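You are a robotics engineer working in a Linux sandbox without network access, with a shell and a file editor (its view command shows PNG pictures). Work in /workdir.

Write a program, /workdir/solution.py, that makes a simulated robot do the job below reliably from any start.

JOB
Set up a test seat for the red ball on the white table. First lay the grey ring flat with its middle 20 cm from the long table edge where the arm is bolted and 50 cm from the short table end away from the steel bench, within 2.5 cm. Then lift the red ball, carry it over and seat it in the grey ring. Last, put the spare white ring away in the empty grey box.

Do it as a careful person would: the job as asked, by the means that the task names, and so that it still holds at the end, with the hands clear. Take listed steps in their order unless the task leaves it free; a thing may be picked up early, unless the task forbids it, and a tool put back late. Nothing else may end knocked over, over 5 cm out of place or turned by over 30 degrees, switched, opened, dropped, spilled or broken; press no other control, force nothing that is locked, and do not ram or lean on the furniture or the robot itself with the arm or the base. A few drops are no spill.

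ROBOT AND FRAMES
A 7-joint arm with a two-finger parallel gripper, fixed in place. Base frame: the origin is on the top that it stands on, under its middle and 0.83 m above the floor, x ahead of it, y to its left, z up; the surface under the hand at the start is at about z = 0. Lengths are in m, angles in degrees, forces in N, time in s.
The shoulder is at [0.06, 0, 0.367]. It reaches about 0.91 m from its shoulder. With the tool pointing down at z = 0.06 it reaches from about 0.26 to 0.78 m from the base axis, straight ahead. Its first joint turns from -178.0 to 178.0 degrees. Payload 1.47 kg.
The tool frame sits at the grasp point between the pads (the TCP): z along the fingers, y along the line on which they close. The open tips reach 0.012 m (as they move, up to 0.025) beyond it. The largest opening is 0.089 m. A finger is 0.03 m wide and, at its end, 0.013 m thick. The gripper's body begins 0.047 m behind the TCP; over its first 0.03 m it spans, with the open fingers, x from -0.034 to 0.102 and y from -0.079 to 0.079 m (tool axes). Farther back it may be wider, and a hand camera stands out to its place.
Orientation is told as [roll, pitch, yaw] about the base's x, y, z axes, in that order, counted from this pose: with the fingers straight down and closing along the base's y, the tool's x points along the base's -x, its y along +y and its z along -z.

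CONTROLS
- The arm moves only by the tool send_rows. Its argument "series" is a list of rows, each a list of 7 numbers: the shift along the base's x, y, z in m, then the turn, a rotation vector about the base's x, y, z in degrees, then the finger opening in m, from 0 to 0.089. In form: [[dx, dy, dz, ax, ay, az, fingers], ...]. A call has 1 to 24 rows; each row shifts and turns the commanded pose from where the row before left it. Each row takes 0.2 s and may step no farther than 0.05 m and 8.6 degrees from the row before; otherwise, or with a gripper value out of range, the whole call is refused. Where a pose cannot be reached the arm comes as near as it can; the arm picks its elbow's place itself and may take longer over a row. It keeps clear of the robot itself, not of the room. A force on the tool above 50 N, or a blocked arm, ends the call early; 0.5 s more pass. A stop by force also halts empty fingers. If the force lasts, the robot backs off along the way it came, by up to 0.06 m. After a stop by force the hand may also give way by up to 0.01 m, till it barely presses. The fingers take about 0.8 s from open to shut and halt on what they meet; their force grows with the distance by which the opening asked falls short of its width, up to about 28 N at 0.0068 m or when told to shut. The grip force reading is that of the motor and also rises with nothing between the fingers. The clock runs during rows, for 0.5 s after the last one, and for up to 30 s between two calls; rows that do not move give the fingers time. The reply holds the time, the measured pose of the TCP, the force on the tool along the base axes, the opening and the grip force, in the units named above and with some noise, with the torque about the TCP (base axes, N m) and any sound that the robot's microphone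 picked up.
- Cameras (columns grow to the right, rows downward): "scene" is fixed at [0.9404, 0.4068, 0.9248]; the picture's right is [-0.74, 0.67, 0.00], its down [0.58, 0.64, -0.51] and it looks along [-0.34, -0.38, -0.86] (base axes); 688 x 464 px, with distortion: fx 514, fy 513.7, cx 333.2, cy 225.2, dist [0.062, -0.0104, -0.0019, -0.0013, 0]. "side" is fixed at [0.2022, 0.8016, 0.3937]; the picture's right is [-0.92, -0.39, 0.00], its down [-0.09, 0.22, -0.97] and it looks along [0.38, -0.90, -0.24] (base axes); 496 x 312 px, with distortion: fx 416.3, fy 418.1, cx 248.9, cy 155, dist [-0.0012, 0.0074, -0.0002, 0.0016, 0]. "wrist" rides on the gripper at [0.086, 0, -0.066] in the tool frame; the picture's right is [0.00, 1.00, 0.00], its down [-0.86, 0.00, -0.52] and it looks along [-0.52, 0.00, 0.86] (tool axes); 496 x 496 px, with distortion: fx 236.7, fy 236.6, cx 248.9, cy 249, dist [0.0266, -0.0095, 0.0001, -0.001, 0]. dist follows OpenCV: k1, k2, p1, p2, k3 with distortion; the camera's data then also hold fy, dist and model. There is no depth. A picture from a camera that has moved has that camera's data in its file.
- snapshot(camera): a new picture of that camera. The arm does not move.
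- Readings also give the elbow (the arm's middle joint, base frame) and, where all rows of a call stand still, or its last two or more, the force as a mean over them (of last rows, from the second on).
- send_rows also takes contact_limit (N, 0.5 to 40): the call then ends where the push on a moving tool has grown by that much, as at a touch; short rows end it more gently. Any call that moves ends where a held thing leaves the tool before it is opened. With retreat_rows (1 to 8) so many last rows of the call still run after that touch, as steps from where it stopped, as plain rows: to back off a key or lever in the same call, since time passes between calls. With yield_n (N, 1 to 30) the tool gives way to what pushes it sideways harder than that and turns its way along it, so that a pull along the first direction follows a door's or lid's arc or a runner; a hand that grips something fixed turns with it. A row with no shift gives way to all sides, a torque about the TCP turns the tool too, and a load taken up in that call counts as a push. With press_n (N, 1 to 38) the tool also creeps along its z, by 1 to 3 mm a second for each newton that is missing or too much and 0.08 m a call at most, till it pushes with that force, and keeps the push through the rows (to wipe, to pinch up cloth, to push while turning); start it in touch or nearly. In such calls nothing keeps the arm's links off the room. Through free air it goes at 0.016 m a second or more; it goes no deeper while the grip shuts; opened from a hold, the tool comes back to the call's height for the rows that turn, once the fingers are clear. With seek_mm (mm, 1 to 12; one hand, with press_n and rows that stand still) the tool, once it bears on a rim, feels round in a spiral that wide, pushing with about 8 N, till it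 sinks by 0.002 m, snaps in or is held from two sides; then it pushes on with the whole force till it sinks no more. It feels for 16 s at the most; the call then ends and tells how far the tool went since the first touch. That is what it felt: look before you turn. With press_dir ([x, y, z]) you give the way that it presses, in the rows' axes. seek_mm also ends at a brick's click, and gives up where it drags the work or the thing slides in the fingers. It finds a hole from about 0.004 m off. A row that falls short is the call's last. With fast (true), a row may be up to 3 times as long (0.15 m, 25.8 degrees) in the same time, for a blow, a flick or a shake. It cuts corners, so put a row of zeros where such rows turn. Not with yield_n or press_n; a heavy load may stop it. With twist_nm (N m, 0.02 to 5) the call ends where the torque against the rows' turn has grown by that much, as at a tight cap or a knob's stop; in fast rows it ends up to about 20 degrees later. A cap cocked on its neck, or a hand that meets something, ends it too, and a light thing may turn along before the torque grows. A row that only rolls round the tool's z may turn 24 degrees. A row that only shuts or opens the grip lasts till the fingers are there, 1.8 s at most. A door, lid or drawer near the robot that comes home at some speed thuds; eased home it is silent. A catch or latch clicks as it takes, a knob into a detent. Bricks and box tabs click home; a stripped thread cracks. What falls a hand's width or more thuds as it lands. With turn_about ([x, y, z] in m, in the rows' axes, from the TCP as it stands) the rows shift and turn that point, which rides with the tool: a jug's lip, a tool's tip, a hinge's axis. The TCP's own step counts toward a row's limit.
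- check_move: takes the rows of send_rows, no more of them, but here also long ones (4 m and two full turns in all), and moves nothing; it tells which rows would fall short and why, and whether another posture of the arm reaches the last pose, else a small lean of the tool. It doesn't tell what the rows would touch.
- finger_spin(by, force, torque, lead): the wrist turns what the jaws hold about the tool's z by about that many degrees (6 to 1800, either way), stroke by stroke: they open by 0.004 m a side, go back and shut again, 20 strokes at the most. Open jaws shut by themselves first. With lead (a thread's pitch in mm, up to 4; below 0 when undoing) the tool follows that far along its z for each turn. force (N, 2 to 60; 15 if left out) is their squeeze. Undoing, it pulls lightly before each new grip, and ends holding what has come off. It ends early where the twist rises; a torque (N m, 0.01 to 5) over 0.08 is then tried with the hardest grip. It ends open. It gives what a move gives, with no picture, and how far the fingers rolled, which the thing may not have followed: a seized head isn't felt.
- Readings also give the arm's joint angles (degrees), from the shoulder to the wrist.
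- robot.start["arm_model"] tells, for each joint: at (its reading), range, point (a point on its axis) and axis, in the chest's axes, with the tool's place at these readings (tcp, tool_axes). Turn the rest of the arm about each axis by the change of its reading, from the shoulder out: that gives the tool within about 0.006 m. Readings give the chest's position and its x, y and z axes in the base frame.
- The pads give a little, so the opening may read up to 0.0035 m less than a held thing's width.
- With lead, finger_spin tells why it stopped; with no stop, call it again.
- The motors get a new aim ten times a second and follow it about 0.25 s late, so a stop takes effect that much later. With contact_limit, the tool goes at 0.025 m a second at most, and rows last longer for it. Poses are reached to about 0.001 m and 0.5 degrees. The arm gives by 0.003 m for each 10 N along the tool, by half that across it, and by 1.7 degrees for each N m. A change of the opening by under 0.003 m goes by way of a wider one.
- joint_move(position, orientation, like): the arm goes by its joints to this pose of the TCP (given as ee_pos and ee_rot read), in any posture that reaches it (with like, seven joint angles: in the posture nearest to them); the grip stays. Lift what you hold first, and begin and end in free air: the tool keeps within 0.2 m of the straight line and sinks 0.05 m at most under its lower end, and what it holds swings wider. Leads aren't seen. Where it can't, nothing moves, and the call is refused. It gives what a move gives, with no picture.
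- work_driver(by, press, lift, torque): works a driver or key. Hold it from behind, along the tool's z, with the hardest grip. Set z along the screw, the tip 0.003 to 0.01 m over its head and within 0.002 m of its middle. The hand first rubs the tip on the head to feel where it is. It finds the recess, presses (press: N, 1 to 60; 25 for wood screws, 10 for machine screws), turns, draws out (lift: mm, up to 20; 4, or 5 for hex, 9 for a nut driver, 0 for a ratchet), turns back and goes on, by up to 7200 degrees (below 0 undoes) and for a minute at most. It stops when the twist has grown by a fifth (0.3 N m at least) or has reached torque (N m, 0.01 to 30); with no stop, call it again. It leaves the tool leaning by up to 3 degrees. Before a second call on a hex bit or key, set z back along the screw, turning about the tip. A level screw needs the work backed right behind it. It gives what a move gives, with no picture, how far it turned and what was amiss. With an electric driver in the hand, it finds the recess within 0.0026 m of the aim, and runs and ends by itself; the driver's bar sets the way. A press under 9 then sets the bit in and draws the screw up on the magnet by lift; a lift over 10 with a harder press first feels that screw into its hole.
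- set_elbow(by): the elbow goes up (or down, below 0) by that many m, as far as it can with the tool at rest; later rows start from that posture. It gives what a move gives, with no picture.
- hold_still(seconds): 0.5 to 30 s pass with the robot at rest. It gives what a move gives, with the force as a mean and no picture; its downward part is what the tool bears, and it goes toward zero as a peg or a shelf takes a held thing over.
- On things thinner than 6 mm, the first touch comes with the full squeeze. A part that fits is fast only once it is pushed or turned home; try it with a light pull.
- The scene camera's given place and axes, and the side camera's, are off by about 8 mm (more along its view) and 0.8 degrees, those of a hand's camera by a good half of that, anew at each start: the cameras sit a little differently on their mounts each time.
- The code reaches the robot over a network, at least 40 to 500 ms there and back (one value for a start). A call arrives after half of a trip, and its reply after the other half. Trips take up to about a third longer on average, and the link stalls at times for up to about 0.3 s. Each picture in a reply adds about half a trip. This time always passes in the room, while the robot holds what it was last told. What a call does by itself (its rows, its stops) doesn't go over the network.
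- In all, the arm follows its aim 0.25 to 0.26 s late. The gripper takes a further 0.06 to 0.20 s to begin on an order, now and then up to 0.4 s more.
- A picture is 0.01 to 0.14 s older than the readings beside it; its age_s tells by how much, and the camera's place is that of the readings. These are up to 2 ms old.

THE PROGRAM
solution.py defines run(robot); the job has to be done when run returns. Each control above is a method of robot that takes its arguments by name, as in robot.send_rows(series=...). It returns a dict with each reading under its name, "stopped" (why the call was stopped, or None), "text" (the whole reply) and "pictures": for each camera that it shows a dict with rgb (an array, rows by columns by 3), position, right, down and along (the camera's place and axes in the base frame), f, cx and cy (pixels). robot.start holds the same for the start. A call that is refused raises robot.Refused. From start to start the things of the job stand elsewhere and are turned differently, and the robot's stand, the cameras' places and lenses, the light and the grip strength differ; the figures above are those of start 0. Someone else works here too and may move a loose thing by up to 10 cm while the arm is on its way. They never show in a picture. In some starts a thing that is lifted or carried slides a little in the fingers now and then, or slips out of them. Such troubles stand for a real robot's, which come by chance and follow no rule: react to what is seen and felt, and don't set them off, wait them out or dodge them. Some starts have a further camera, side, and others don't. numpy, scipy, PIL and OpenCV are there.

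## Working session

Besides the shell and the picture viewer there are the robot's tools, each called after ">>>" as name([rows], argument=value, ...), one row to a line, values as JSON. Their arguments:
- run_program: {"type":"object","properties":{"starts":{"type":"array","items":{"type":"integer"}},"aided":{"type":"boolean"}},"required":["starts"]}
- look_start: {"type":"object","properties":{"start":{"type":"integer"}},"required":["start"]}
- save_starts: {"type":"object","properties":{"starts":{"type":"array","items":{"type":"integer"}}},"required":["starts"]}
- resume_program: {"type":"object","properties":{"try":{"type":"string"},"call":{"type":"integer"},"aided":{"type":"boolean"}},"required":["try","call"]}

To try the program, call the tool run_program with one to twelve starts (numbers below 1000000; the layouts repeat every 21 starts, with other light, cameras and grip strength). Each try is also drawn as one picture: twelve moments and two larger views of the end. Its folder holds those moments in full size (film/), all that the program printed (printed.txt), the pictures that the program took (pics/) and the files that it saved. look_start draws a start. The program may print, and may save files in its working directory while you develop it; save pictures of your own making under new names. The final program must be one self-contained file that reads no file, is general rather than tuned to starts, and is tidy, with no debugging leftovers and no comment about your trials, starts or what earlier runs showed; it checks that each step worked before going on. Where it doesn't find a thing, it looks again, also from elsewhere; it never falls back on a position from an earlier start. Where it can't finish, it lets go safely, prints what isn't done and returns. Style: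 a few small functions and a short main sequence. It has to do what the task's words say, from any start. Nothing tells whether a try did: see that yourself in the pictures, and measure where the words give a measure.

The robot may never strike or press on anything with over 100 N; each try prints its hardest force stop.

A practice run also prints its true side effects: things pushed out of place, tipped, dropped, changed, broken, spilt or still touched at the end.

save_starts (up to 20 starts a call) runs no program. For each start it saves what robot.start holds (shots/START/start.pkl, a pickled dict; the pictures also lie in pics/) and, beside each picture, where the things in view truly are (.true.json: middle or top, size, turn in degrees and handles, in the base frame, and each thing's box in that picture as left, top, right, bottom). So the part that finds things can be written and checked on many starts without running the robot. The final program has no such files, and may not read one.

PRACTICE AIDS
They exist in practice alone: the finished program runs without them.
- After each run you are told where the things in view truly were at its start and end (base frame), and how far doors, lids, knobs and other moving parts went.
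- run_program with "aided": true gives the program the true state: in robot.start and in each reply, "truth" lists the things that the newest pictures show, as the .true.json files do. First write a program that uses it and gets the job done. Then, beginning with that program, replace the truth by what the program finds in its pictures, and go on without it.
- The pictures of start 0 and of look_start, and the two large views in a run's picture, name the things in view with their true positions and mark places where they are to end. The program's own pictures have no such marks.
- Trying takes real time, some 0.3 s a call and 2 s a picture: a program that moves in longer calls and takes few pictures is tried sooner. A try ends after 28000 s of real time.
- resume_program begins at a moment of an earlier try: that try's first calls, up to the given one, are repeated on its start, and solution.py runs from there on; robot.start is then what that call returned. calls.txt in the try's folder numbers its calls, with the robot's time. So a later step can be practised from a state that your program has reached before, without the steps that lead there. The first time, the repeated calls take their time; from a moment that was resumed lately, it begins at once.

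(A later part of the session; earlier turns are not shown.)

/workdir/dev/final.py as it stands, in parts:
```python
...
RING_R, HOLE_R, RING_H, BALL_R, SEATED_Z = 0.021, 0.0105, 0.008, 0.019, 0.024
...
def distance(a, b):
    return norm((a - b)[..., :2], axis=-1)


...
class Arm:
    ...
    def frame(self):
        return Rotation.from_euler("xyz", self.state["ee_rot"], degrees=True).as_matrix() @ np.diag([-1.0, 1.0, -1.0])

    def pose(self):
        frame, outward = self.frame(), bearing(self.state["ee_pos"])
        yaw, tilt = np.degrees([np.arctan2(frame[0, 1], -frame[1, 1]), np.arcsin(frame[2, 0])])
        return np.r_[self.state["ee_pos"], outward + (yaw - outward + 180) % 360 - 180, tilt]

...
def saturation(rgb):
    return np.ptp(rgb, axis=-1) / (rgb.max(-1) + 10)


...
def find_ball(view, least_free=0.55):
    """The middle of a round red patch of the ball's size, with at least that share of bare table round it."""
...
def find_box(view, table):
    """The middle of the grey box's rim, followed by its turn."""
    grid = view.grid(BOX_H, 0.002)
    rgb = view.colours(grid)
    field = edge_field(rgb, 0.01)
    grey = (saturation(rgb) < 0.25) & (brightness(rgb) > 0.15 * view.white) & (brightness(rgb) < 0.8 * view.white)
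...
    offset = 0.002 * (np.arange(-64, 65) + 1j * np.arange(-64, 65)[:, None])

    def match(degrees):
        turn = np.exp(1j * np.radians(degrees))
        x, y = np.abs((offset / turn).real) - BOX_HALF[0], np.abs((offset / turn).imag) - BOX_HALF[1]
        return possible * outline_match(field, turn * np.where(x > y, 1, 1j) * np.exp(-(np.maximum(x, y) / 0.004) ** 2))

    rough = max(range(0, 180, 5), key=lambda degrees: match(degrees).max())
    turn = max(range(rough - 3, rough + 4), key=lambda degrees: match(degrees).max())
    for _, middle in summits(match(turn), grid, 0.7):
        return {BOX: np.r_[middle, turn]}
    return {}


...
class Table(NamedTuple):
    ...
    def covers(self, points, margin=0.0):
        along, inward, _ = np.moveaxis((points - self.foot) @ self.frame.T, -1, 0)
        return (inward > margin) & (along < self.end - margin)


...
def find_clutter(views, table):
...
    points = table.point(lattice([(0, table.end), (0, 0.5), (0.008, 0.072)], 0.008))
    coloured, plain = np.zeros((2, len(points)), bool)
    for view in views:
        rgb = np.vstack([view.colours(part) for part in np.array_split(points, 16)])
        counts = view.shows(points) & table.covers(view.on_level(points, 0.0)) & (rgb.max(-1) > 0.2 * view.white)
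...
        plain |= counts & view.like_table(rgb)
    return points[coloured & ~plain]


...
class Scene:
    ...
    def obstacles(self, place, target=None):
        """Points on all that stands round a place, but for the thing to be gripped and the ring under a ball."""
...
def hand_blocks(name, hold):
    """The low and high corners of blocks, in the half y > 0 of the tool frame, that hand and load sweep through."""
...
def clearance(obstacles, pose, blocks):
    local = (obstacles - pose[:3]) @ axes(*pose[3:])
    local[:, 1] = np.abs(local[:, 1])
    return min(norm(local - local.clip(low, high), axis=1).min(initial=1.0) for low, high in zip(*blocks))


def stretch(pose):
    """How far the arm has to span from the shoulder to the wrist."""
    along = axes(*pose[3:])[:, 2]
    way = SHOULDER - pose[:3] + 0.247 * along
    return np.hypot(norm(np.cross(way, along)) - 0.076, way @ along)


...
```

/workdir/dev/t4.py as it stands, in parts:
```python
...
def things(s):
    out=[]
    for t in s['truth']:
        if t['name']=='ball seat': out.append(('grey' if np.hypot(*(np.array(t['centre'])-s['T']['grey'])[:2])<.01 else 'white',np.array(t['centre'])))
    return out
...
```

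View /workdir/dev/m0.png

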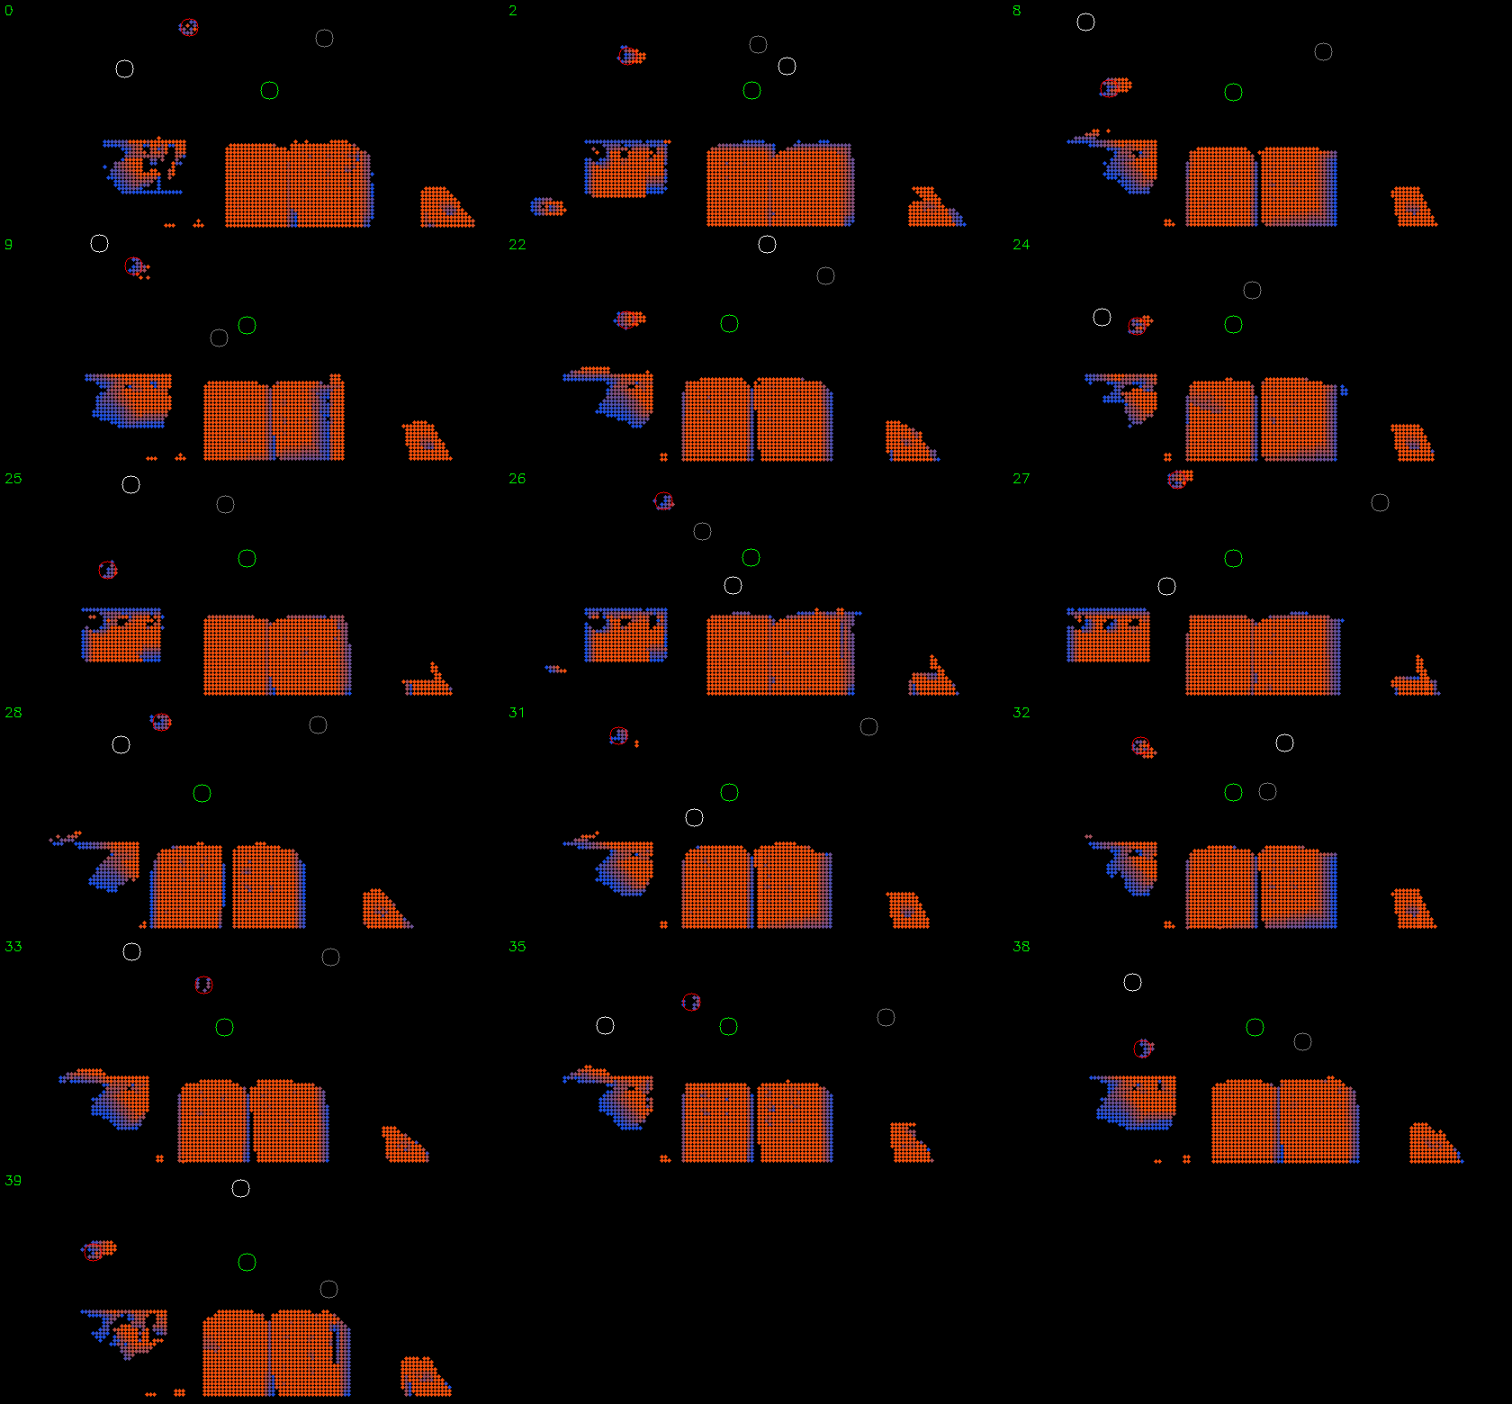

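```bash
cd /workdir; python3 - <<'E'
s=open('dev/final.py').read()
s=s.replace('''    possible = (cv2.blur(np.float32(grey), (55, 55)) > 0.85) & table.covers(grid, 0.02)
''','''    possible = (cv2.blur(np.float32(grey), (55, 55)) > 0.85) & table.covers(grid, 0.02) & (distance(grid, 0) > 0.35)
''')
s=s.replace('''    """Points low over the table that some view shows before something coloured, and none before a plain ground."""''',
'''    """Points low over the table that some view shows before a colour other than red, and none before bare table."""''')
s=s.replace('''        coloured |= counts & (saturation(rgb) > 0.35)
''','''        red, green, blue = rgb.T
        coloured |= counts & (saturation(rgb) > 0.35) & ((red < blue) | (red - green < green - blue))
''')
s=s.replace('''        for place in (place for view in views for place in find_ball(view).values()):
            self.clutter = self.clutter[distance(self.clutter, place) > 2 * BALL_R]
''','')
open('dev/final.py','w').write(s)
E
cat > dev/logger.py <<'E'


# ======== development logger
import time as _time, traceback as _tb, builtins as _b
np.set_printoptions(suppress=True, linewidth=200, precision=4)
_LOG = open("log.txt", "w")
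def _log(*a): _b.print(*a, file=_LOG, flush=True)
def print(*a): _log("PRINT", *a); _b.print(*a)
def _wrap(owner, name, tell):
    f = getattr(owner, name) if owner else globals()[name]
    def g(*a, **k):
        t = _time.process_time(); r = None
        try:
            r = f(*a, **k); return r
        finally:
            _log(name.upper(), tell(r, *a, **k), f"cpu {_time.process_time() - t:.1f}")
    setattr(owner, name, g) if owner else globals().__setitem__(name, g)
_wrap(Arm, "move", lambda r, s, goal, *a, **k: f"t{s.state['clock']} {goal.round(3)} err {((s.pose() - goal) * [1e3, 1e3, 1e3, 1, 1]).round(1)} {k} {str(s.state['stopped'])[:50]} F{s.state['force']} w{s.state['width']} J{np.round(s.state['joint angles']).astype(int)} {[l for l in s.state['text'].splitlines() if 'hear' in l]}")
_wrap(Arm, "unwind", lambda r, s, goal: f"t{s.state['clock']} J{np.round(s.state['joint angles']).astype(int)} err {((s.pose() - goal) * [1e3, 1e3, 1e3, 1, 1]).round(1)}")
_wrap(Arm, "grip", lambda r, s, w: f"{w} w{s.state['width']} f{s.state['gripper_force']}")
_wrap(Scene, "survey", lambda r, s: f"mount {s.mount} goal {s.goal} table {s.table and (s.table.foot, s.table.frame[0], s.table.end)}")
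_wrap(Scene, "review", lambda r, s: f"{s.things}")
_wrap(Scene, "recheck", lambda r, s, n, e: f"{n} {r} {s.things.get(n)}")
_wrap(None, "find_rings", lambda r, v: r)
_wrap(None, "choose_pose", lambda r, s, n, o: f"{n} {r} " + (f"stretch {stretch(r):.3f} room {clearance(s.obstacles(r[:3], n), r, hand_blocks(n, s.arm.hold)):.3f}" if r is not None else ""))
E
cat > dev/build.sh <<'E'
cd /workdir
if [ "$1" = clean ]; then cp dev/final.py solution.py; else cat dev/final.py dev/logger.py > solution.py; fi
python3 -c "import ast;ast.parse(open('solution.py').read())"; wc -l solution.py
E
sh dev/build.sh
```

```text
757 solution.py
```

>>> run_program(starts=[42,43])

```text
start 42: the program ran to its end; ended at 211 s after 99 calls; force stops 0; side effects: none; picture: runs/008_start42/film.png
truly, at the start (base frame, m): ball seat middle [0.721, 0.076, 0.004], turned 2.0 degrees; front strip of the white table top [0.37, 0.03, 0.0], turned 180.0 degrees; test ball middle [0.42, 0.1, 0.019], turned -18.0 degrees; grey ball seat top [0.721, 0.076, 0.005], turned 2.0 degrees; ball seat middle [0.276, 0.008, 0.004], turned -142.0 degrees; spare box top [0.902, 0.021, 0.004], turned -165.0 degrees; test ball middle [0.38, -0.18, 0.023], turned 180.0 degrees; test ball middle [0.32, -0.18, 0.023], turned 180.0 degrees; hose fitting middle [0.54, -0.21, 0.016], turned -157.0 degrees; hose fitting middle [0.6, -0.21, 0.016], turned 180.0 degrees; hose fitting middle [0.54, -0.25, 0.016], turned -111.0 degrees; ball tray middle [0.32, -0.21, 0.005], turned 180.0 degrees; test ball middle [0.26, -0.18, 0.023], turned 180.0 degrees; parts box middle [0.57, -0.27, 0.03], turned 179.0 degrees; hose fitting middle [0.6, -0.25, 0.016], turned -134.0 degrees; hose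 fitting middle [0.54, -0.29, 0.016], turned -65.0 degrees
truly, at the end (base frame, m): ball seat middle [0.599, -0.039, 0.004], turned -9.0 degrees; front strip of the white table top [0.37, 0.03, 0.0], turned 180.0 degrees; test ball middle [0.599, -0.039, 0.024], turned -37.0 degrees; grey ball seat top [0.599, -0.039, 0.005], turned -9.0 degrees; ball seat middle [0.928, 0.023, 0.008], turned -105.0 degrees; spare box top [0.902, 0.021, 0.004], turned -165.0 degrees; test ball middle [0.38, -0.18, 0.023], turned 180.0 degrees; test ball middle [0.32, -0.18, 0.023], turned 180.0 degrees; test ball middle [0.26, -0.18, 0.023], turned 180.0 degrees; ball tray middle [0.32, -0.21, 0.005], turned 180.0 degrees; hose fitting middle [0.54, -0.21, 0.016], turned -157.0 degrees; hose fitting middle [0.54, -0.25, 0.016], turned -111.0 degrees; hose fitting middle [0.6, -0.21, 0.016], turned 180.0 degrees; puck middle [0.14, -0.18, 0.014], turned 180.0 degrees; parts box middle [0.57, -0.27, 0.03], turned 179.0 degrees
Looking again, because the white ring slipped out of the fingers.
All three steps are done and checked.

start 43: the program ran to its end; ended at 197 s after 85 calls; force stops 0; side effects: none; picture: runs/008_start43/film.png
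truly, at the start (base frame, m): ball seat middle [0.715, 0.066, 0.004], turned 77.0 degrees; front strip of the white table top [0.27, 0.03, 0.0], turned 180.0 degrees; test ball middle [0.272, -0.031, 0.019], turned 68.0 degrees; grey ball seat top [0.715, 0.066, 0.005], turned 77.0 degrees; ball seat middle [0.586, 0.136, 0.004], turned 25.0 degrees; spare box top [0.889, -0.163, 0.004], turned -83.0 degrees; hose fitting middle [0.44, -0.21, 0.016], turned -157.0 degrees; hose fitting middle [0.44, -0.25, 0.016], turned -111.0 degrees; parts box middle [0.47, -0.27, 0.03], turned 179.0 degrees; hose fitting middle [0.5, -0.21, 0.016], turned 180.0 degrees; hose fitting middle [0.44, -0.29, 0.016], turned -65.0 degrees; hose fitting middle [0.5, -0.25, 0.016], turned -134.0 degrees; hose fitting middle [0.5, -0.29, 0.016], turned -88.0 degrees; hose fitting middle [0.44, -0.33, 0.016], turned -19.0 degrees; hose fitting middle [0.5, -0.33, 0.016], turned -42.0 degrees; test ball middle [0.28, -0.18, 0.023], turned 180.0 degrees
truly, at the end (base frame, m): ball seat middle [0.496, -0.044, 0.004], turned 67.0 degrees; front strip of the white table top [0.27, 0.03, 0.0], turned 180.0 degrees; test ball middle [0.496, -0.044, 0.024], turned 72.0 degrees; grey ball seat top [0.496, -0.044, 0.005], turned 67.0 degrees; ball seat middle [0.855, -0.182, 0.008], turned 6.0 degrees; spare box top [0.889, -0.163, 0.004], turned -83.0 degrees; test ball middle [0.28, -0.18, 0.023], turned 180.0 degrees; hose fitting middle [0.44, -0.21, 0.016], turned -157.0 degrees; hose fitting middle [0.5, -0.21, 0.016], turned 180.0 degrees; test ball middle [0.22, -0.18, 0.023], turned 180.0 degrees; hose fitting middle [0.44, -0.25, 0.016], turned -111.0 degrees; hose fitting middle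 [0.5, -0.25, 0.016], turned -134.0 degrees; parts box middle [0.47, -0.27, 0.03], turned 179.0 degrees; ball tray middle [0.22, -0.21, 0.005], turned 180.0 degrees; test ball middle [0.16, -0.18, 0.023], turned 180.0 degrees; hose fitting middle [0.44, -0.29, 0.016], turned -65.0 degrees
All three steps are done and checked.
```

View /workdir/runs/008_start42/film.png

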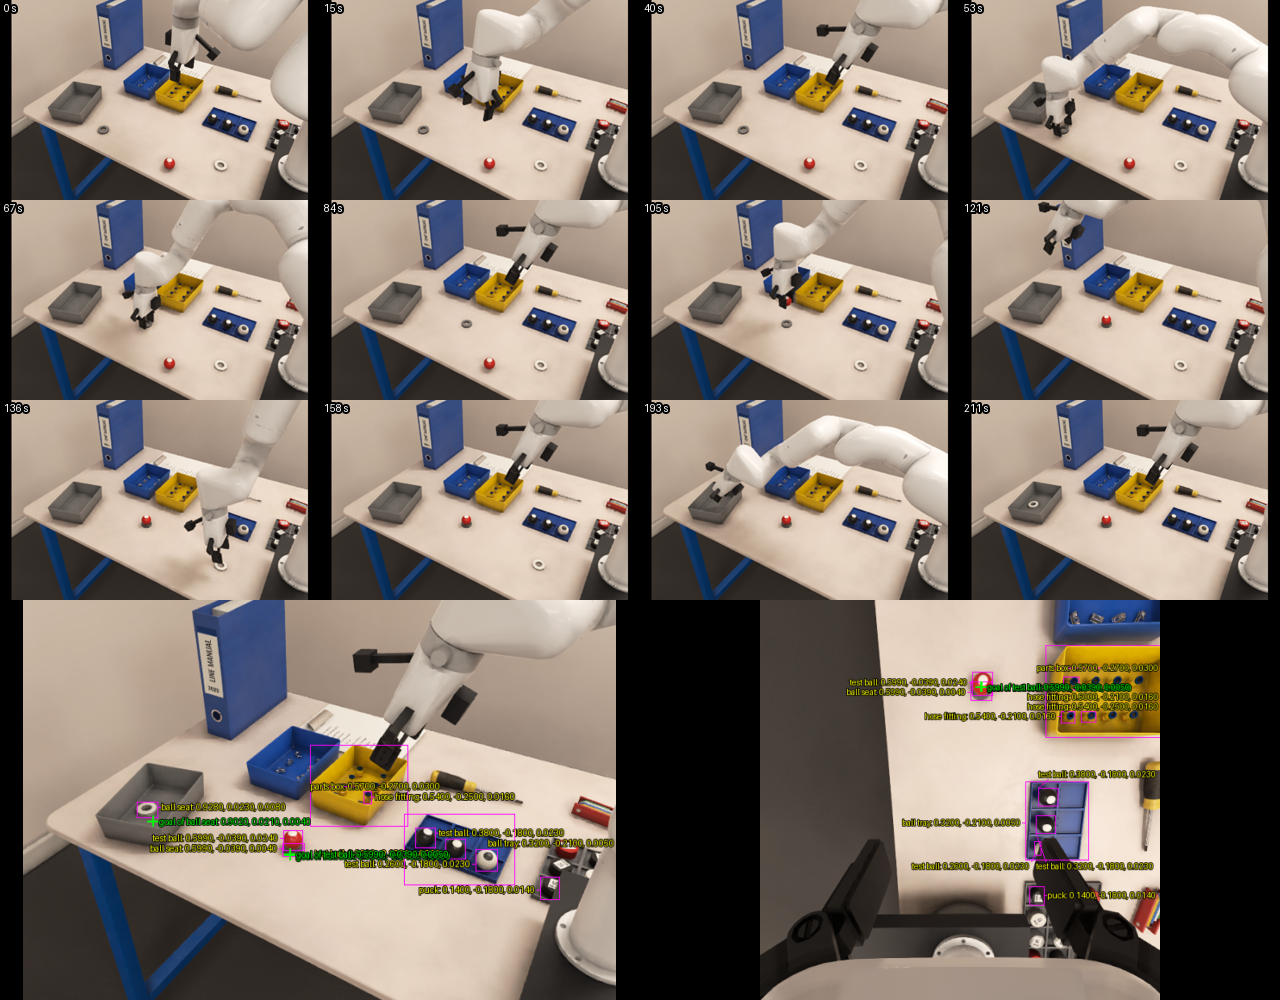

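```bash
cd /workdir; cut -c1-230 runs/008_start42/log.txt
```

```text
UNWIND t3.4 J[  1 -41  -1 149  -1  41   0] err [-0.4 -0.2 -0.1  0.2  0.1] cpu 0.0
GRIP 0.089 w0.0889 f0.0 cpu 0.0
MOVE t7.2 [ 0.76  -0.001  0.319  0.326 31.   ] err [ 0.8  0.7 -0.2 -0.3 -0. ] {} None F[0.4, 0.7, 0.1] w0.0889 J[ 1 26 -1 96  2 27 -1] [] cpu 0.0
GRIP 0.089 w0.0889 f0.1 cpu 0.0
MOVE t11.2 [ 0.392 -0.003  0.329  0.326 20.   ] err [-0.1  0.   0.1  0.1  0.1] {} None F[0.6, -0.1, 0.2] w0.0889 J[ -1 -44   0 160   0  44  -1] [] cpu 0.0
GRIP 0.089 w0.0889 f0.1 cpu 0.0
MOVE t15.2 [ 0.474  0.088  0.22  70.326 10.   ] err [ 0.4 -0.5 -0.5 -0.3 -0.1] {} None F[0.1, 0.2, 0.0] w0.0889 J[ 26  -2 -17 140  13  38 -71] [] cpu 0.0
UNWIND t16.4 J[ 26  -2 -17 140  13  38 -71] err [-0.2 -0.1 -0.1  0.   0. ] cpu 0.0
GRIP 0.089 w0.0889 f0.0 cpu 0.0
MOVE t24.1 [  0.475  -0.074   0.22  -69.674  10.   ] err [-0.5 -0.4  0.5 -0.   0.1] {} None F[0.7, -1.2, 0.8] w0.0889 J[  4  -2 -11 140 -15  38  74] [] cpu 0.0
FIND_RINGS {'white ring': array([0.2781, 0.0045, 0.004 ]), 'grey ring': array([0.7162, 0.0729, 0.004 ])} cpu 0.8
FIND_RINGS {'grey ring': array([0.7232, 0.0724, 0.004 ])} cpu 0.7
FIND_RINGS {'white ring': array([0.2778, 0.0053, 0.004 ]), 'grey ring': array([0.7169, 0.0754, 0.004 ])} cpu 0.7
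FIND_RINGS {'grey ring': array([0.7188, 0.0778, 0.004 ])} cpu 0.4
FIND_RINGS {'grey ring': array([0.7146, 0.0737, 0.004 ])} cpu 0.5
SURVEY mount [ 0.0011  0.002  -0.0049  0.0034 -0.0069  0.0056] goal [ 0.5988 -0.0392  0.004 ] table (array([-0.    ,  0.1608, -0.    ]), array([1.    , 0.0001, 0.    ]), np.float64(1.0987550454064363)) cpu 4.6
GRIP 0.089 w0.0889 f0.0 cpu 0.0
MOVE t32.4 [ 0.76   0.001  0.319  0.004 31.   ] err [ 0.4 -0.2 -1.  -0.   0. ] {} None F[0.0, 0.6, -0.4] w0.0889 J[-6 26  7 96 -5 27  4] [] cpu 0.0
FIND_RINGS {'grey ring': array([0.721 , 0.0763, 0.004 ])} cpu 0.9
GRIP 0.089 w0.0889 f0.0 cpu 0.0
MOVE t39.9 [ 0.392  0.001  0.329  0.004 20.   ] err [-1.   0.4 -0.1 -0.2  0.1] {} None F[-0.6, -0.1, -0.2] w0.0889 J[ -5 -44   5 160   5  44  -3] [] cpu 0.0
FIND_RINGS {'white ring': array([0.2762, 0.0081, 0.004 ]), 'grey ring': array([0.7223, 0.0765, 0.004 ])} cpu 0.7
REVIEW {'grey ring': array([0.721 , 0.0763, 0.004 ]), 'grey box': array([ 0.9041,  0.0214,  0.06  , 15.    ]), 'white ring': array([0.2762, 0.0081, 0.004 ]), 'red ball': array([0.4204, 0.1002, 0.019 ])} cpu 4.4
GRIP 0.062 w0.0621 f0.1 cpu 0.0
CHOOSE_POSE grey ring [0.721  0.0763 0.025  6.5814 0.    ] stretch 0.597 room 0.024 cpu 0.5
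MOVE t46.8 [0.721 0.076 0.115 6.581 0.   ] err [ 0.7 -0.6 -0.8  0.  -0.1] {'speed': 0.22} None F[-0.7, 0.4, 0.3] w0.0621 J[ 2 54  8 72 -8 55  4] [] cpu 0.0
FIND_RINGS {'grey ring': array([0.7217, 0.0753, 0.004 ])} cpu 0.2
RECHECK grey ring True [0.7217 0.0753 0.004 ] cpu 0.3
MOVE t49.8 [0.721 0.076 0.07  6.581 0.   ] err [-0.1  0.1  0.6  0.   0. ] {'contact_limit': 4} None F[0.2, -0.2, 1.1] w0.0621 J[ 2 58  7 72 -8 50  4] [] cpu 0.0
FIND_RINGS {'grey ring': array([0.7219, 0.0755, 0.004 ])} cpu 0.1
RECHECK grey ring True [0.7219 0.0755 0.004 ] cpu 0.2
MOVE t52.8 [0.722 0.075 0.025 6.581 0.   ] err [-0.2  0.1  0.4  0.   0. ] {'contact_limit': 4} None F[0.0, 0.2, 0.5] w0.0621 J[ 2 64  6 69 -8 47  4] [] cpu 0.0
GRIP 0.0 w0.0417 f28.3 cpu 0.0
MOVE t57.1 [0.722 0.075 0.115 6.581 0.   ] err [-0.   0.4  0.4  0.   0. ] {'speed': 0.1} None F[0.0, 0.2, -0.3] w0.0417 J[ 2 54  8 72 -7 55  3] [] cpu 0.0
CHOOSE_POSE grey ring [ 0.5988 -0.0392  0.025  -4.1581  0.    ] stretch 0.474 room 0.037 cpu 0.5
MOVE t61.1 [ 0.599 -0.039  0.115 -4.158  0.   ] err [ 0.  -1.2  0.8  0.1 -0.1] {'speed': 0.12} None F[-0.1, -0.1, -0.1] w0.0417 J[ -8  31   4 112  -4  37   3] [] cpu 0.0
FIND_RINGS {} cpu 0.2
MOVE t65.0 [ 0.599 -0.039  0.05  -4.158  0.   ] err [ 0.7  0.6 -1.   0.1  0. ] {'contact_limit': 4} None F[-0.6, -0.4, 0.2] w0.0417 J[ -8  40   4 110  -5  30   3] [] cpu 0.0
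MOVE t67.0 [ 0.599 -0.039  0.017 -4.158  0.   ] err [-0.1 -0.1  8.   0.1  0. ] {'touch_ends': True, 'contact_limit': 2} stopped in row 3: the force on the tool changed by F[0.9, 0.2, -0.4] w0.0417 J[ -8  44   3 109  -5  27   3] []
GRIP 0.056 w0.0558 f0.0 cpu 0.0
MOVE t70.8 [ 0.599 -0.039  0.115 -4.158  0.   ] err [ 0.1  0.1 -0.3  0.1  0.2] {'speed': 0.1} None F[0.5, 1.0, 0.2] w0.0558 J[ -8  31   4 112  -4  36   3] [] cpu 0.0
FIND_RINGS {'grey ring': array([ 0.5985, -0.0398,  0.004 ])} cpu 0.3
RECHECK grey ring True [ 0.5985 -0.0398  0.004 ] cpu 0.4
GRIP 0.089 w0.0888 f0.0 cpu 0.0
MOVE t75.6 [ 0.76   0.001  0.319  0.004 31.   ] err [-0.3 -0.   0.4  0.3  0.1] {} None F[-0.8, -0.1, 0.6] w0.0888 J[-5 26  6 96 -5 27  3] [] cpu 0.0
FIND_RINGS {'grey ring': array([ 0.5984, -0.04  ,  0.004 ])} cpu 0.8
GRIP 0.089 w0.0888 f0.1 cpu 0.0
MOVE t83.5 [ 0.392  0.001  0.329  0.004 20.   ] err [ 0.3  0.4 -0.5 -0.  -0.1] {} None F[1.1, 1.3, 0.0] w0.0888 J[ -4 -44   4 160   5  44  -3] [] cpu 0.0
FIND_RINGS {'white ring': array([0.2763, 0.0083, 0.004 ]), 'grey ring': array([ 0.5968, -0.0385,  0.004 ])} cpu 0.8
REVIEW {'grey box': array([ 0.9042,  0.0214,  0.06  , 15.    ]), 'white ring': array([0.2763, 0.0083, 0.004 ]), 'red ball': array([0.4204, 0.1003, 0.019 ]), 'grey ring': array([ 0.5968, -0.0385,  0.004 ])} cpu 4.7
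GRIP 0.062 w0.0623 f0.0 cpu 0.0
CHOOSE_POSE red ball [ 0.4204  0.1003  0.0304 15.5556  0.    ] stretch 0.311 room 0.127 cpu 0.3
MOVE t89.2 [ 0.42   0.1    0.12  15.556  0.   ] err [0.1 0.7 0.5 0.  0.2] {'speed': 0.22} None F[-0.7, 0.1, 0.1] w0.0623 J[  2   8  13 149  -4  23   3] [] cpu 0.0
FIND_RINGS {'white ring': array([0.2766, 0.0074, 0.004 ])} cpu 0.2
RECHECK red ball True [0.4206 0.0996 0.019 ] cpu 0.3
MOVE t92.3 [ 0.42   0.1    0.075 15.556  0.   ] err [-0.1 -1.1 -0.3 -0.1  0. ] {'contact_limit': 4} None F[1.2, -0.4, 0.0] w0.0623 J[  4  17   9 148 -10  15   7] [] cpu 0.0
FIND_RINGS {'white ring': array([0.2765, 0.0074, 0.004 ])} cpu 0.2
RECHECK red ball True [0.4207 0.0995 0.019 ] cpu 0.3
MOVE t95.5 [ 0.421  0.099  0.03  15.556  0.   ] err [-0.1 -0.1 -0.6 -0.1  0. ] {'contact_limit': 4} None F[0.1, -0.4, 0.4] w0.0623 J[  8  26   4 146 -13   8  10] [] cpu 0.0
GRIP 0.0 w0.0377 f27.0 cpu 0.0
MOVE t99.7 [ 0.421  0.099  0.12  15.556  0.   ] err [ 0.2  0.5 -0.1  0.  -0.3] {'speed': 0.1} None F[-0.3, -0.9, 0.5] w0.0377 J[  2   8  12 149  -5  24   3] [] cpu 0.0
CHOOSE_POSE red ball [ 0.5968 -0.0385  0.0354 -4.1046  0.    ] stretch 0.470 room 0.039 cpu 0.4
MOVE t104.5 [ 0.597 -0.039  0.125 -4.105  0.   ] err [-0.1 -0.4  0.1  0.   0.3] {'speed': 0.12} None F[0.7, 0.1, 0.2] w0.0377 J[ -9  30   5 113  -4  37   3] [] cpu 0.0
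FIND_RINGS {'grey ring': array([ 0.599, -0.04 ,  0.004])} cpu 0.3
RECHECK grey ring True [ 0.599 -0.04   0.004] cpu 0.4
MOVE t107.6 [ 0.597 -0.039  0.08  -4.105  0.   ] err [-0.   0.5 -1.1  0.  -0.1] {'contact_limit': 4} None F[0.3, 0.1, -0.3] w0.0377 J[ -8  36   4 112  -5  33   4] [] cpu 0.0
FIND_RINGS {'grey ring': array([ 0.5992, -0.0397,  0.004 ])} cpu 0.1
RECHECK grey ring True [ 0.5992 -0.0397  0.004 ] cpu 0.3
MOVE t109.6 [ 0.599 -0.04   0.06  -4.105  0.   ] err [-0.3 -0.2  0.7  0.1  0. ] {'contact_limit': 4} None F[0.4, 0.0, -0.6] w0.0377 J[ -8  39   4 111  -5  31   4] [] cpu 0.0
MOVE t111.8 [ 0.599 -0.04   0.027 -4.105  0.   ] err [0.1 0.5 5.7 0.1 0.2] {'touch_ends': True, 'contact_limit': 2} stopped in row 3: the force on the tool changed by F[0.6, -0.4, 1.8] w0.0377 J[ -8  43   4 110  -5  27   3] [] cpu
GRIP 0.052 w0.0518 f0.2 cpu 0.0
MOVE t115.6 [ 0.599 -0.04   0.125 -4.105  0.   ] err [-0.4 -0.5 -0.2 -0.4  0. ] {'speed': 0.1} None F[0.2, 0.1, 0.2] w0.0518 J[ -9  30   5 112  -4  38   3] [] cpu 0.0
FIND_RINGS {} cpu 0.3
RECHECK red ball True [ 0.5998 -0.0394  0.024 ] cpu 0.4
GRIP 0.089 w0.0889 f0.0 cpu 0.0
MOVE t120.6 [ 0.76   0.001  0.319  0.004 31.   ] err [ 0.7  0.6  0.4  0.1 -0.1] {} None F[0.7, -0.7, 0.4] w0.0889 J[-5 26  6 95 -5 28  3] [] cpu 0.0
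FIND_RINGS {} cpu 0.7
GRIP 0.089 w0.0889 f0.2 cpu 0.0
MOVE t127.7 [ 0.392  0.001  0.329  0.004 20.   ] err [ 0.  -0.4 -0.4 -0.   0.2] {} None F[-0.4, -0.8, -0.4] w0.0889 J[ -5 -44   5 160   5  44  -4] [] cpu 0.0
FIND_RINGS {'white ring': array([0.2765, 0.008 , 0.004 ])} cpu 0.8
REVIEW {'grey box': array([ 0.9041,  0.0217,  0.06  , 15.    ]), 'white ring': array([0.2765, 0.008 , 0.004 ]), 'grey ring': array([ 0.5992, -0.0397,  0.004 ]), 'red ball': array([ 0.5985, -0.0385,  0.024 ])} cpu 4.0
GRIP 0.062 w0.0621 f0.0 cpu 0.0
CHOOSE_POSE white ring [  0.2751   0.008    0.028    2.1219 -15.    ] stretch 0.221 room 0.076 cpu 0.3
MOVE t133.2 [  0.299   0.009   0.118   2.122 -15.   ] err [ 0.3  0.1  0.6 -0.1 -0.4] {'speed': 0.22} None F[0.0, -0.4, -0.9] w0.0621 J[ -5  -5   8 162   1  38  -1] [] cpu 0.0
FIND_RINGS {'white ring': array([0.2771, 0.0077, 0.004 ])} cpu 0.1
RECHECK white ring True [0.2771 0.0077 0.004 ] cpu 0.2
MOVE t136.3 [  0.287   0.008   0.073   2.122 -15.   ] err [-0.6  0.5  0.1 -0.1  0. ] {'contact_limit': 4} None F[0.2, -1.1, -0.4] w0.0621 J[ -6   5   7 164  -1  25   1] [] cpu 0.0
FIND_RINGS {'white ring': array([0.2768, 0.0074, 0.004 ])} cpu 0.1
RECHECK white ring True [0.2768 0.0074 0.004 ] cpu 0.2
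MOVE t139.3 [  0.275   0.007   0.028   2.122 -15.   ] err [-0.2 -0.6 -0.1  0.4  0.2] {'contact_limit': 4} None F[0.5, 1.0, -0.5] w0.0621 J[ -5  18   4 164 -10  13   7] [] cpu 0.0
GRIP 0.0 w0.0418 f28.0 cpu 0.0
MOVE t143.6 [  0.3     0.008   0.118   2.122 -15.   ] err [-0.3 -0.  -5.1 -0.   0. ] {'speed': 0.1} stopped in row 9: the held thing left the tool; th F[-0.7, 0.5, 0.5] w0.0 J[ -8  -4  11 162   1  36  -1] [] cpu 0.0
PRINT Looking again, because the white ring slipped out of the fingers.
GRIP 0.089 w0.0888 f0.2 cpu 0.0
MOVE t150.1 [ 0.76   0.001  0.319  0.004 31.   ] err [-0.7 -0.2  0.5  0.1 -0. ] {} None F[0.2, 0.0, 0.1] w0.0888 J[-6 26  7 96 -6 27  4] [] cpu 0.0
FIND_RINGS {} cpu 0.8
GRIP 0.089 w0.0888 f0.1 cpu 0.0
MOVE t157.5 [ 0.392  0.001  0.329  0.004 20.   ] err [ 1.2  0.2  0.7  0.  -0. ] {} None F[0.1, 1.0, 0.5] w0.0888 J[ -6 -44   6 160   7  44  -5] [] cpu 0.0
FIND_RINGS {'white ring': array([0.2831, 0.0086, 0.004 ])} cpu 0.7
REVIEW {'grey box': array([ 0.9043,  0.0212,  0.06  , 15.    ]), 'grey ring': array([ 0.5992, -0.0397,  0.004 ]), 'red ball': array([ 0.5987, -0.0386,  0.024 ]), 'white ring': array([0.2831, 0.0086, 0.004 ])} cpu 4.3
GRIP 0.062 w0.0615 f0.0 cpu 0.0
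CHOOSE_POSE white ring [  0.2821   0.0086   0.0272   2.2135 -10.    ] stretch 0.208 room 0.077 cpu 0.3
MOVE t163.1 [  0.298   0.009   0.117   2.214 -10.   ] err [ 0.1  0.2 -0.6  0.   0.1] {'speed': 0.22} None F[0.4, 1.4, 0.5] w0.0615 J[ -7  -8  10 167   3  31  -2] [] cpu 0.0
FIND_RINGS {'white ring': array([0.2837, 0.0083, 0.004 ])} cpu 0.2
RECHECK white ring True [0.2837 0.0083 0.004 ] cpu 0.3
MOVE t166.2 [  0.29    0.009   0.072   2.214 -10.   ] err [-0.6 -0.2 -1.3 -0.1 -0.2] {'contact_limit': 4} None F[-1.2, -0.2, -1.0] w0.0615 J[ -8   4  10 168  -2  18   1] [] cpu 0.0
FIND_RINGS {'white ring': array([0.283 , 0.0082, 0.004 ])} cpu 0.1
RECHECK white ring True [0.283  0.0082 0.004 ] cpu 0.2
MOVE t169.1 [  0.282   0.008   0.027   2.214 -10.   ] err [ 0.5  0.   0.4 -0.1 -0. ] {'contact_limit': 4} None F[0.0, 0.9, -0.9] w0.0615 J[ -3  17   2 166 -12   6   9] [] cpu 0.0
GRIP 0.0 w0.0408 f28.5 cpu 0.0
MOVE t172.8 [  0.298   0.009   0.117   2.214 -10.   ] err [0.2 0.1 0.6 0.  0. ] {'speed': 0.1} None F[0.6, -0.6, 0.0] w0.0408 J[ -8  -9  11 167   3  31  -2] [] cpu 0.0
CHOOSE_POSE white ring [ 0.8872  0.0208  0.0577  1.4376 35.    ] stretch 0.641 room 0.019 cpu 2.9
MOVE t184.9 [ 0.796  0.018  0.188  1.438 35.   ] err [ 0.2 -0.1 -0.1 -0.1  0. ] {'speed': 0.12} None F[-0.4, 0.0, -0.6] w0.0408 J[ -3  44   5  92 -12   9   9] [] cpu 0.0
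RECHECK grey box True [ 0.9032  0.0212  0.06   16.    ] cpu 2.1
MOVE t193.1 [ 0.869  0.02   0.083  1.438 35.   ] err [ 0.6  0.2  0.4 -0.1  0.2] {'contact_limit': 4} None F[0.0, -0.3, 0.4] w0.0408 J[ -1  72   4  58 -11  14   7] [] cpu 0.0
MOVE t195.2 [ 0.886  0.021  0.058  1.438 35.   ] err [-0.2 -0.6  0.1  0.4  0. ] {'touch_ends': True, 'contact_limit': 2} None F[-0.2, -0.2, -0.6] w0.0408 J[ -1  84   6  41 -10  20   4] [] cpu 0.0
GRIP 0.056 w0.0554 f0.1 cpu 0.0
MOVE t199.2 [ 0.823  0.019  0.148  1.438 35.   ] err [-0.2 -0.2  0.1 -0.2 -0.1] {'speed': 0.1} None F[0.0, 1.1, 0.3] w0.0561 J[ -2  54   4  82 -11   9   8] [] cpu 0.0
FIND_RINGS {'white ring': array([0.9292, 0.0229, 0.004 ])} cpu 0.4
RECHECK white ring True [0.9292 0.0229 0.004 ] cpu 0.5
GRIP 0.089 w0.0886 f0.1 cpu 0.0
MOVE t203.7 [ 0.76   0.001  0.319  0.004 31.   ] err [0.3 0.3 0.7 0.  0.1] {} None F[0.6, -1.0, 0.0] w0.0886 J[-7 26  8 96 -7 27  5] [] cpu 0.0
FIND_RINGS {'white ring': array([0.9292, 0.0238, 0.004 ])} cpu 0.8
GRIP 0.089 w0.0886 f0.0 cpu 0.0
MOVE t210.7 [ 0.392  0.001  0.329  0.004 20.   ] err [-0.8 -0.  -0.6 -0.2  0.3] {} None F[-0.5, 0.1, -0.5] w0.0886 J[ -8 -45   8 160   9  44  -6] [] cpu 0.0
FIND_RINGS {} cpu 0.6
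REVIEW {'grey box': array([ 0.9041,  0.0218,  0.06  , 15.    ]), 'grey ring': array([ 0.5992, -0.0397,  0.004 ]), 'red ball': array([ 0.5986, -0.0382,  0.024 ]), 'white ring': array([0.9292, 0.0238, 0.004 ])} cpu 3.7
PRINT All three steps are done and checked.
```

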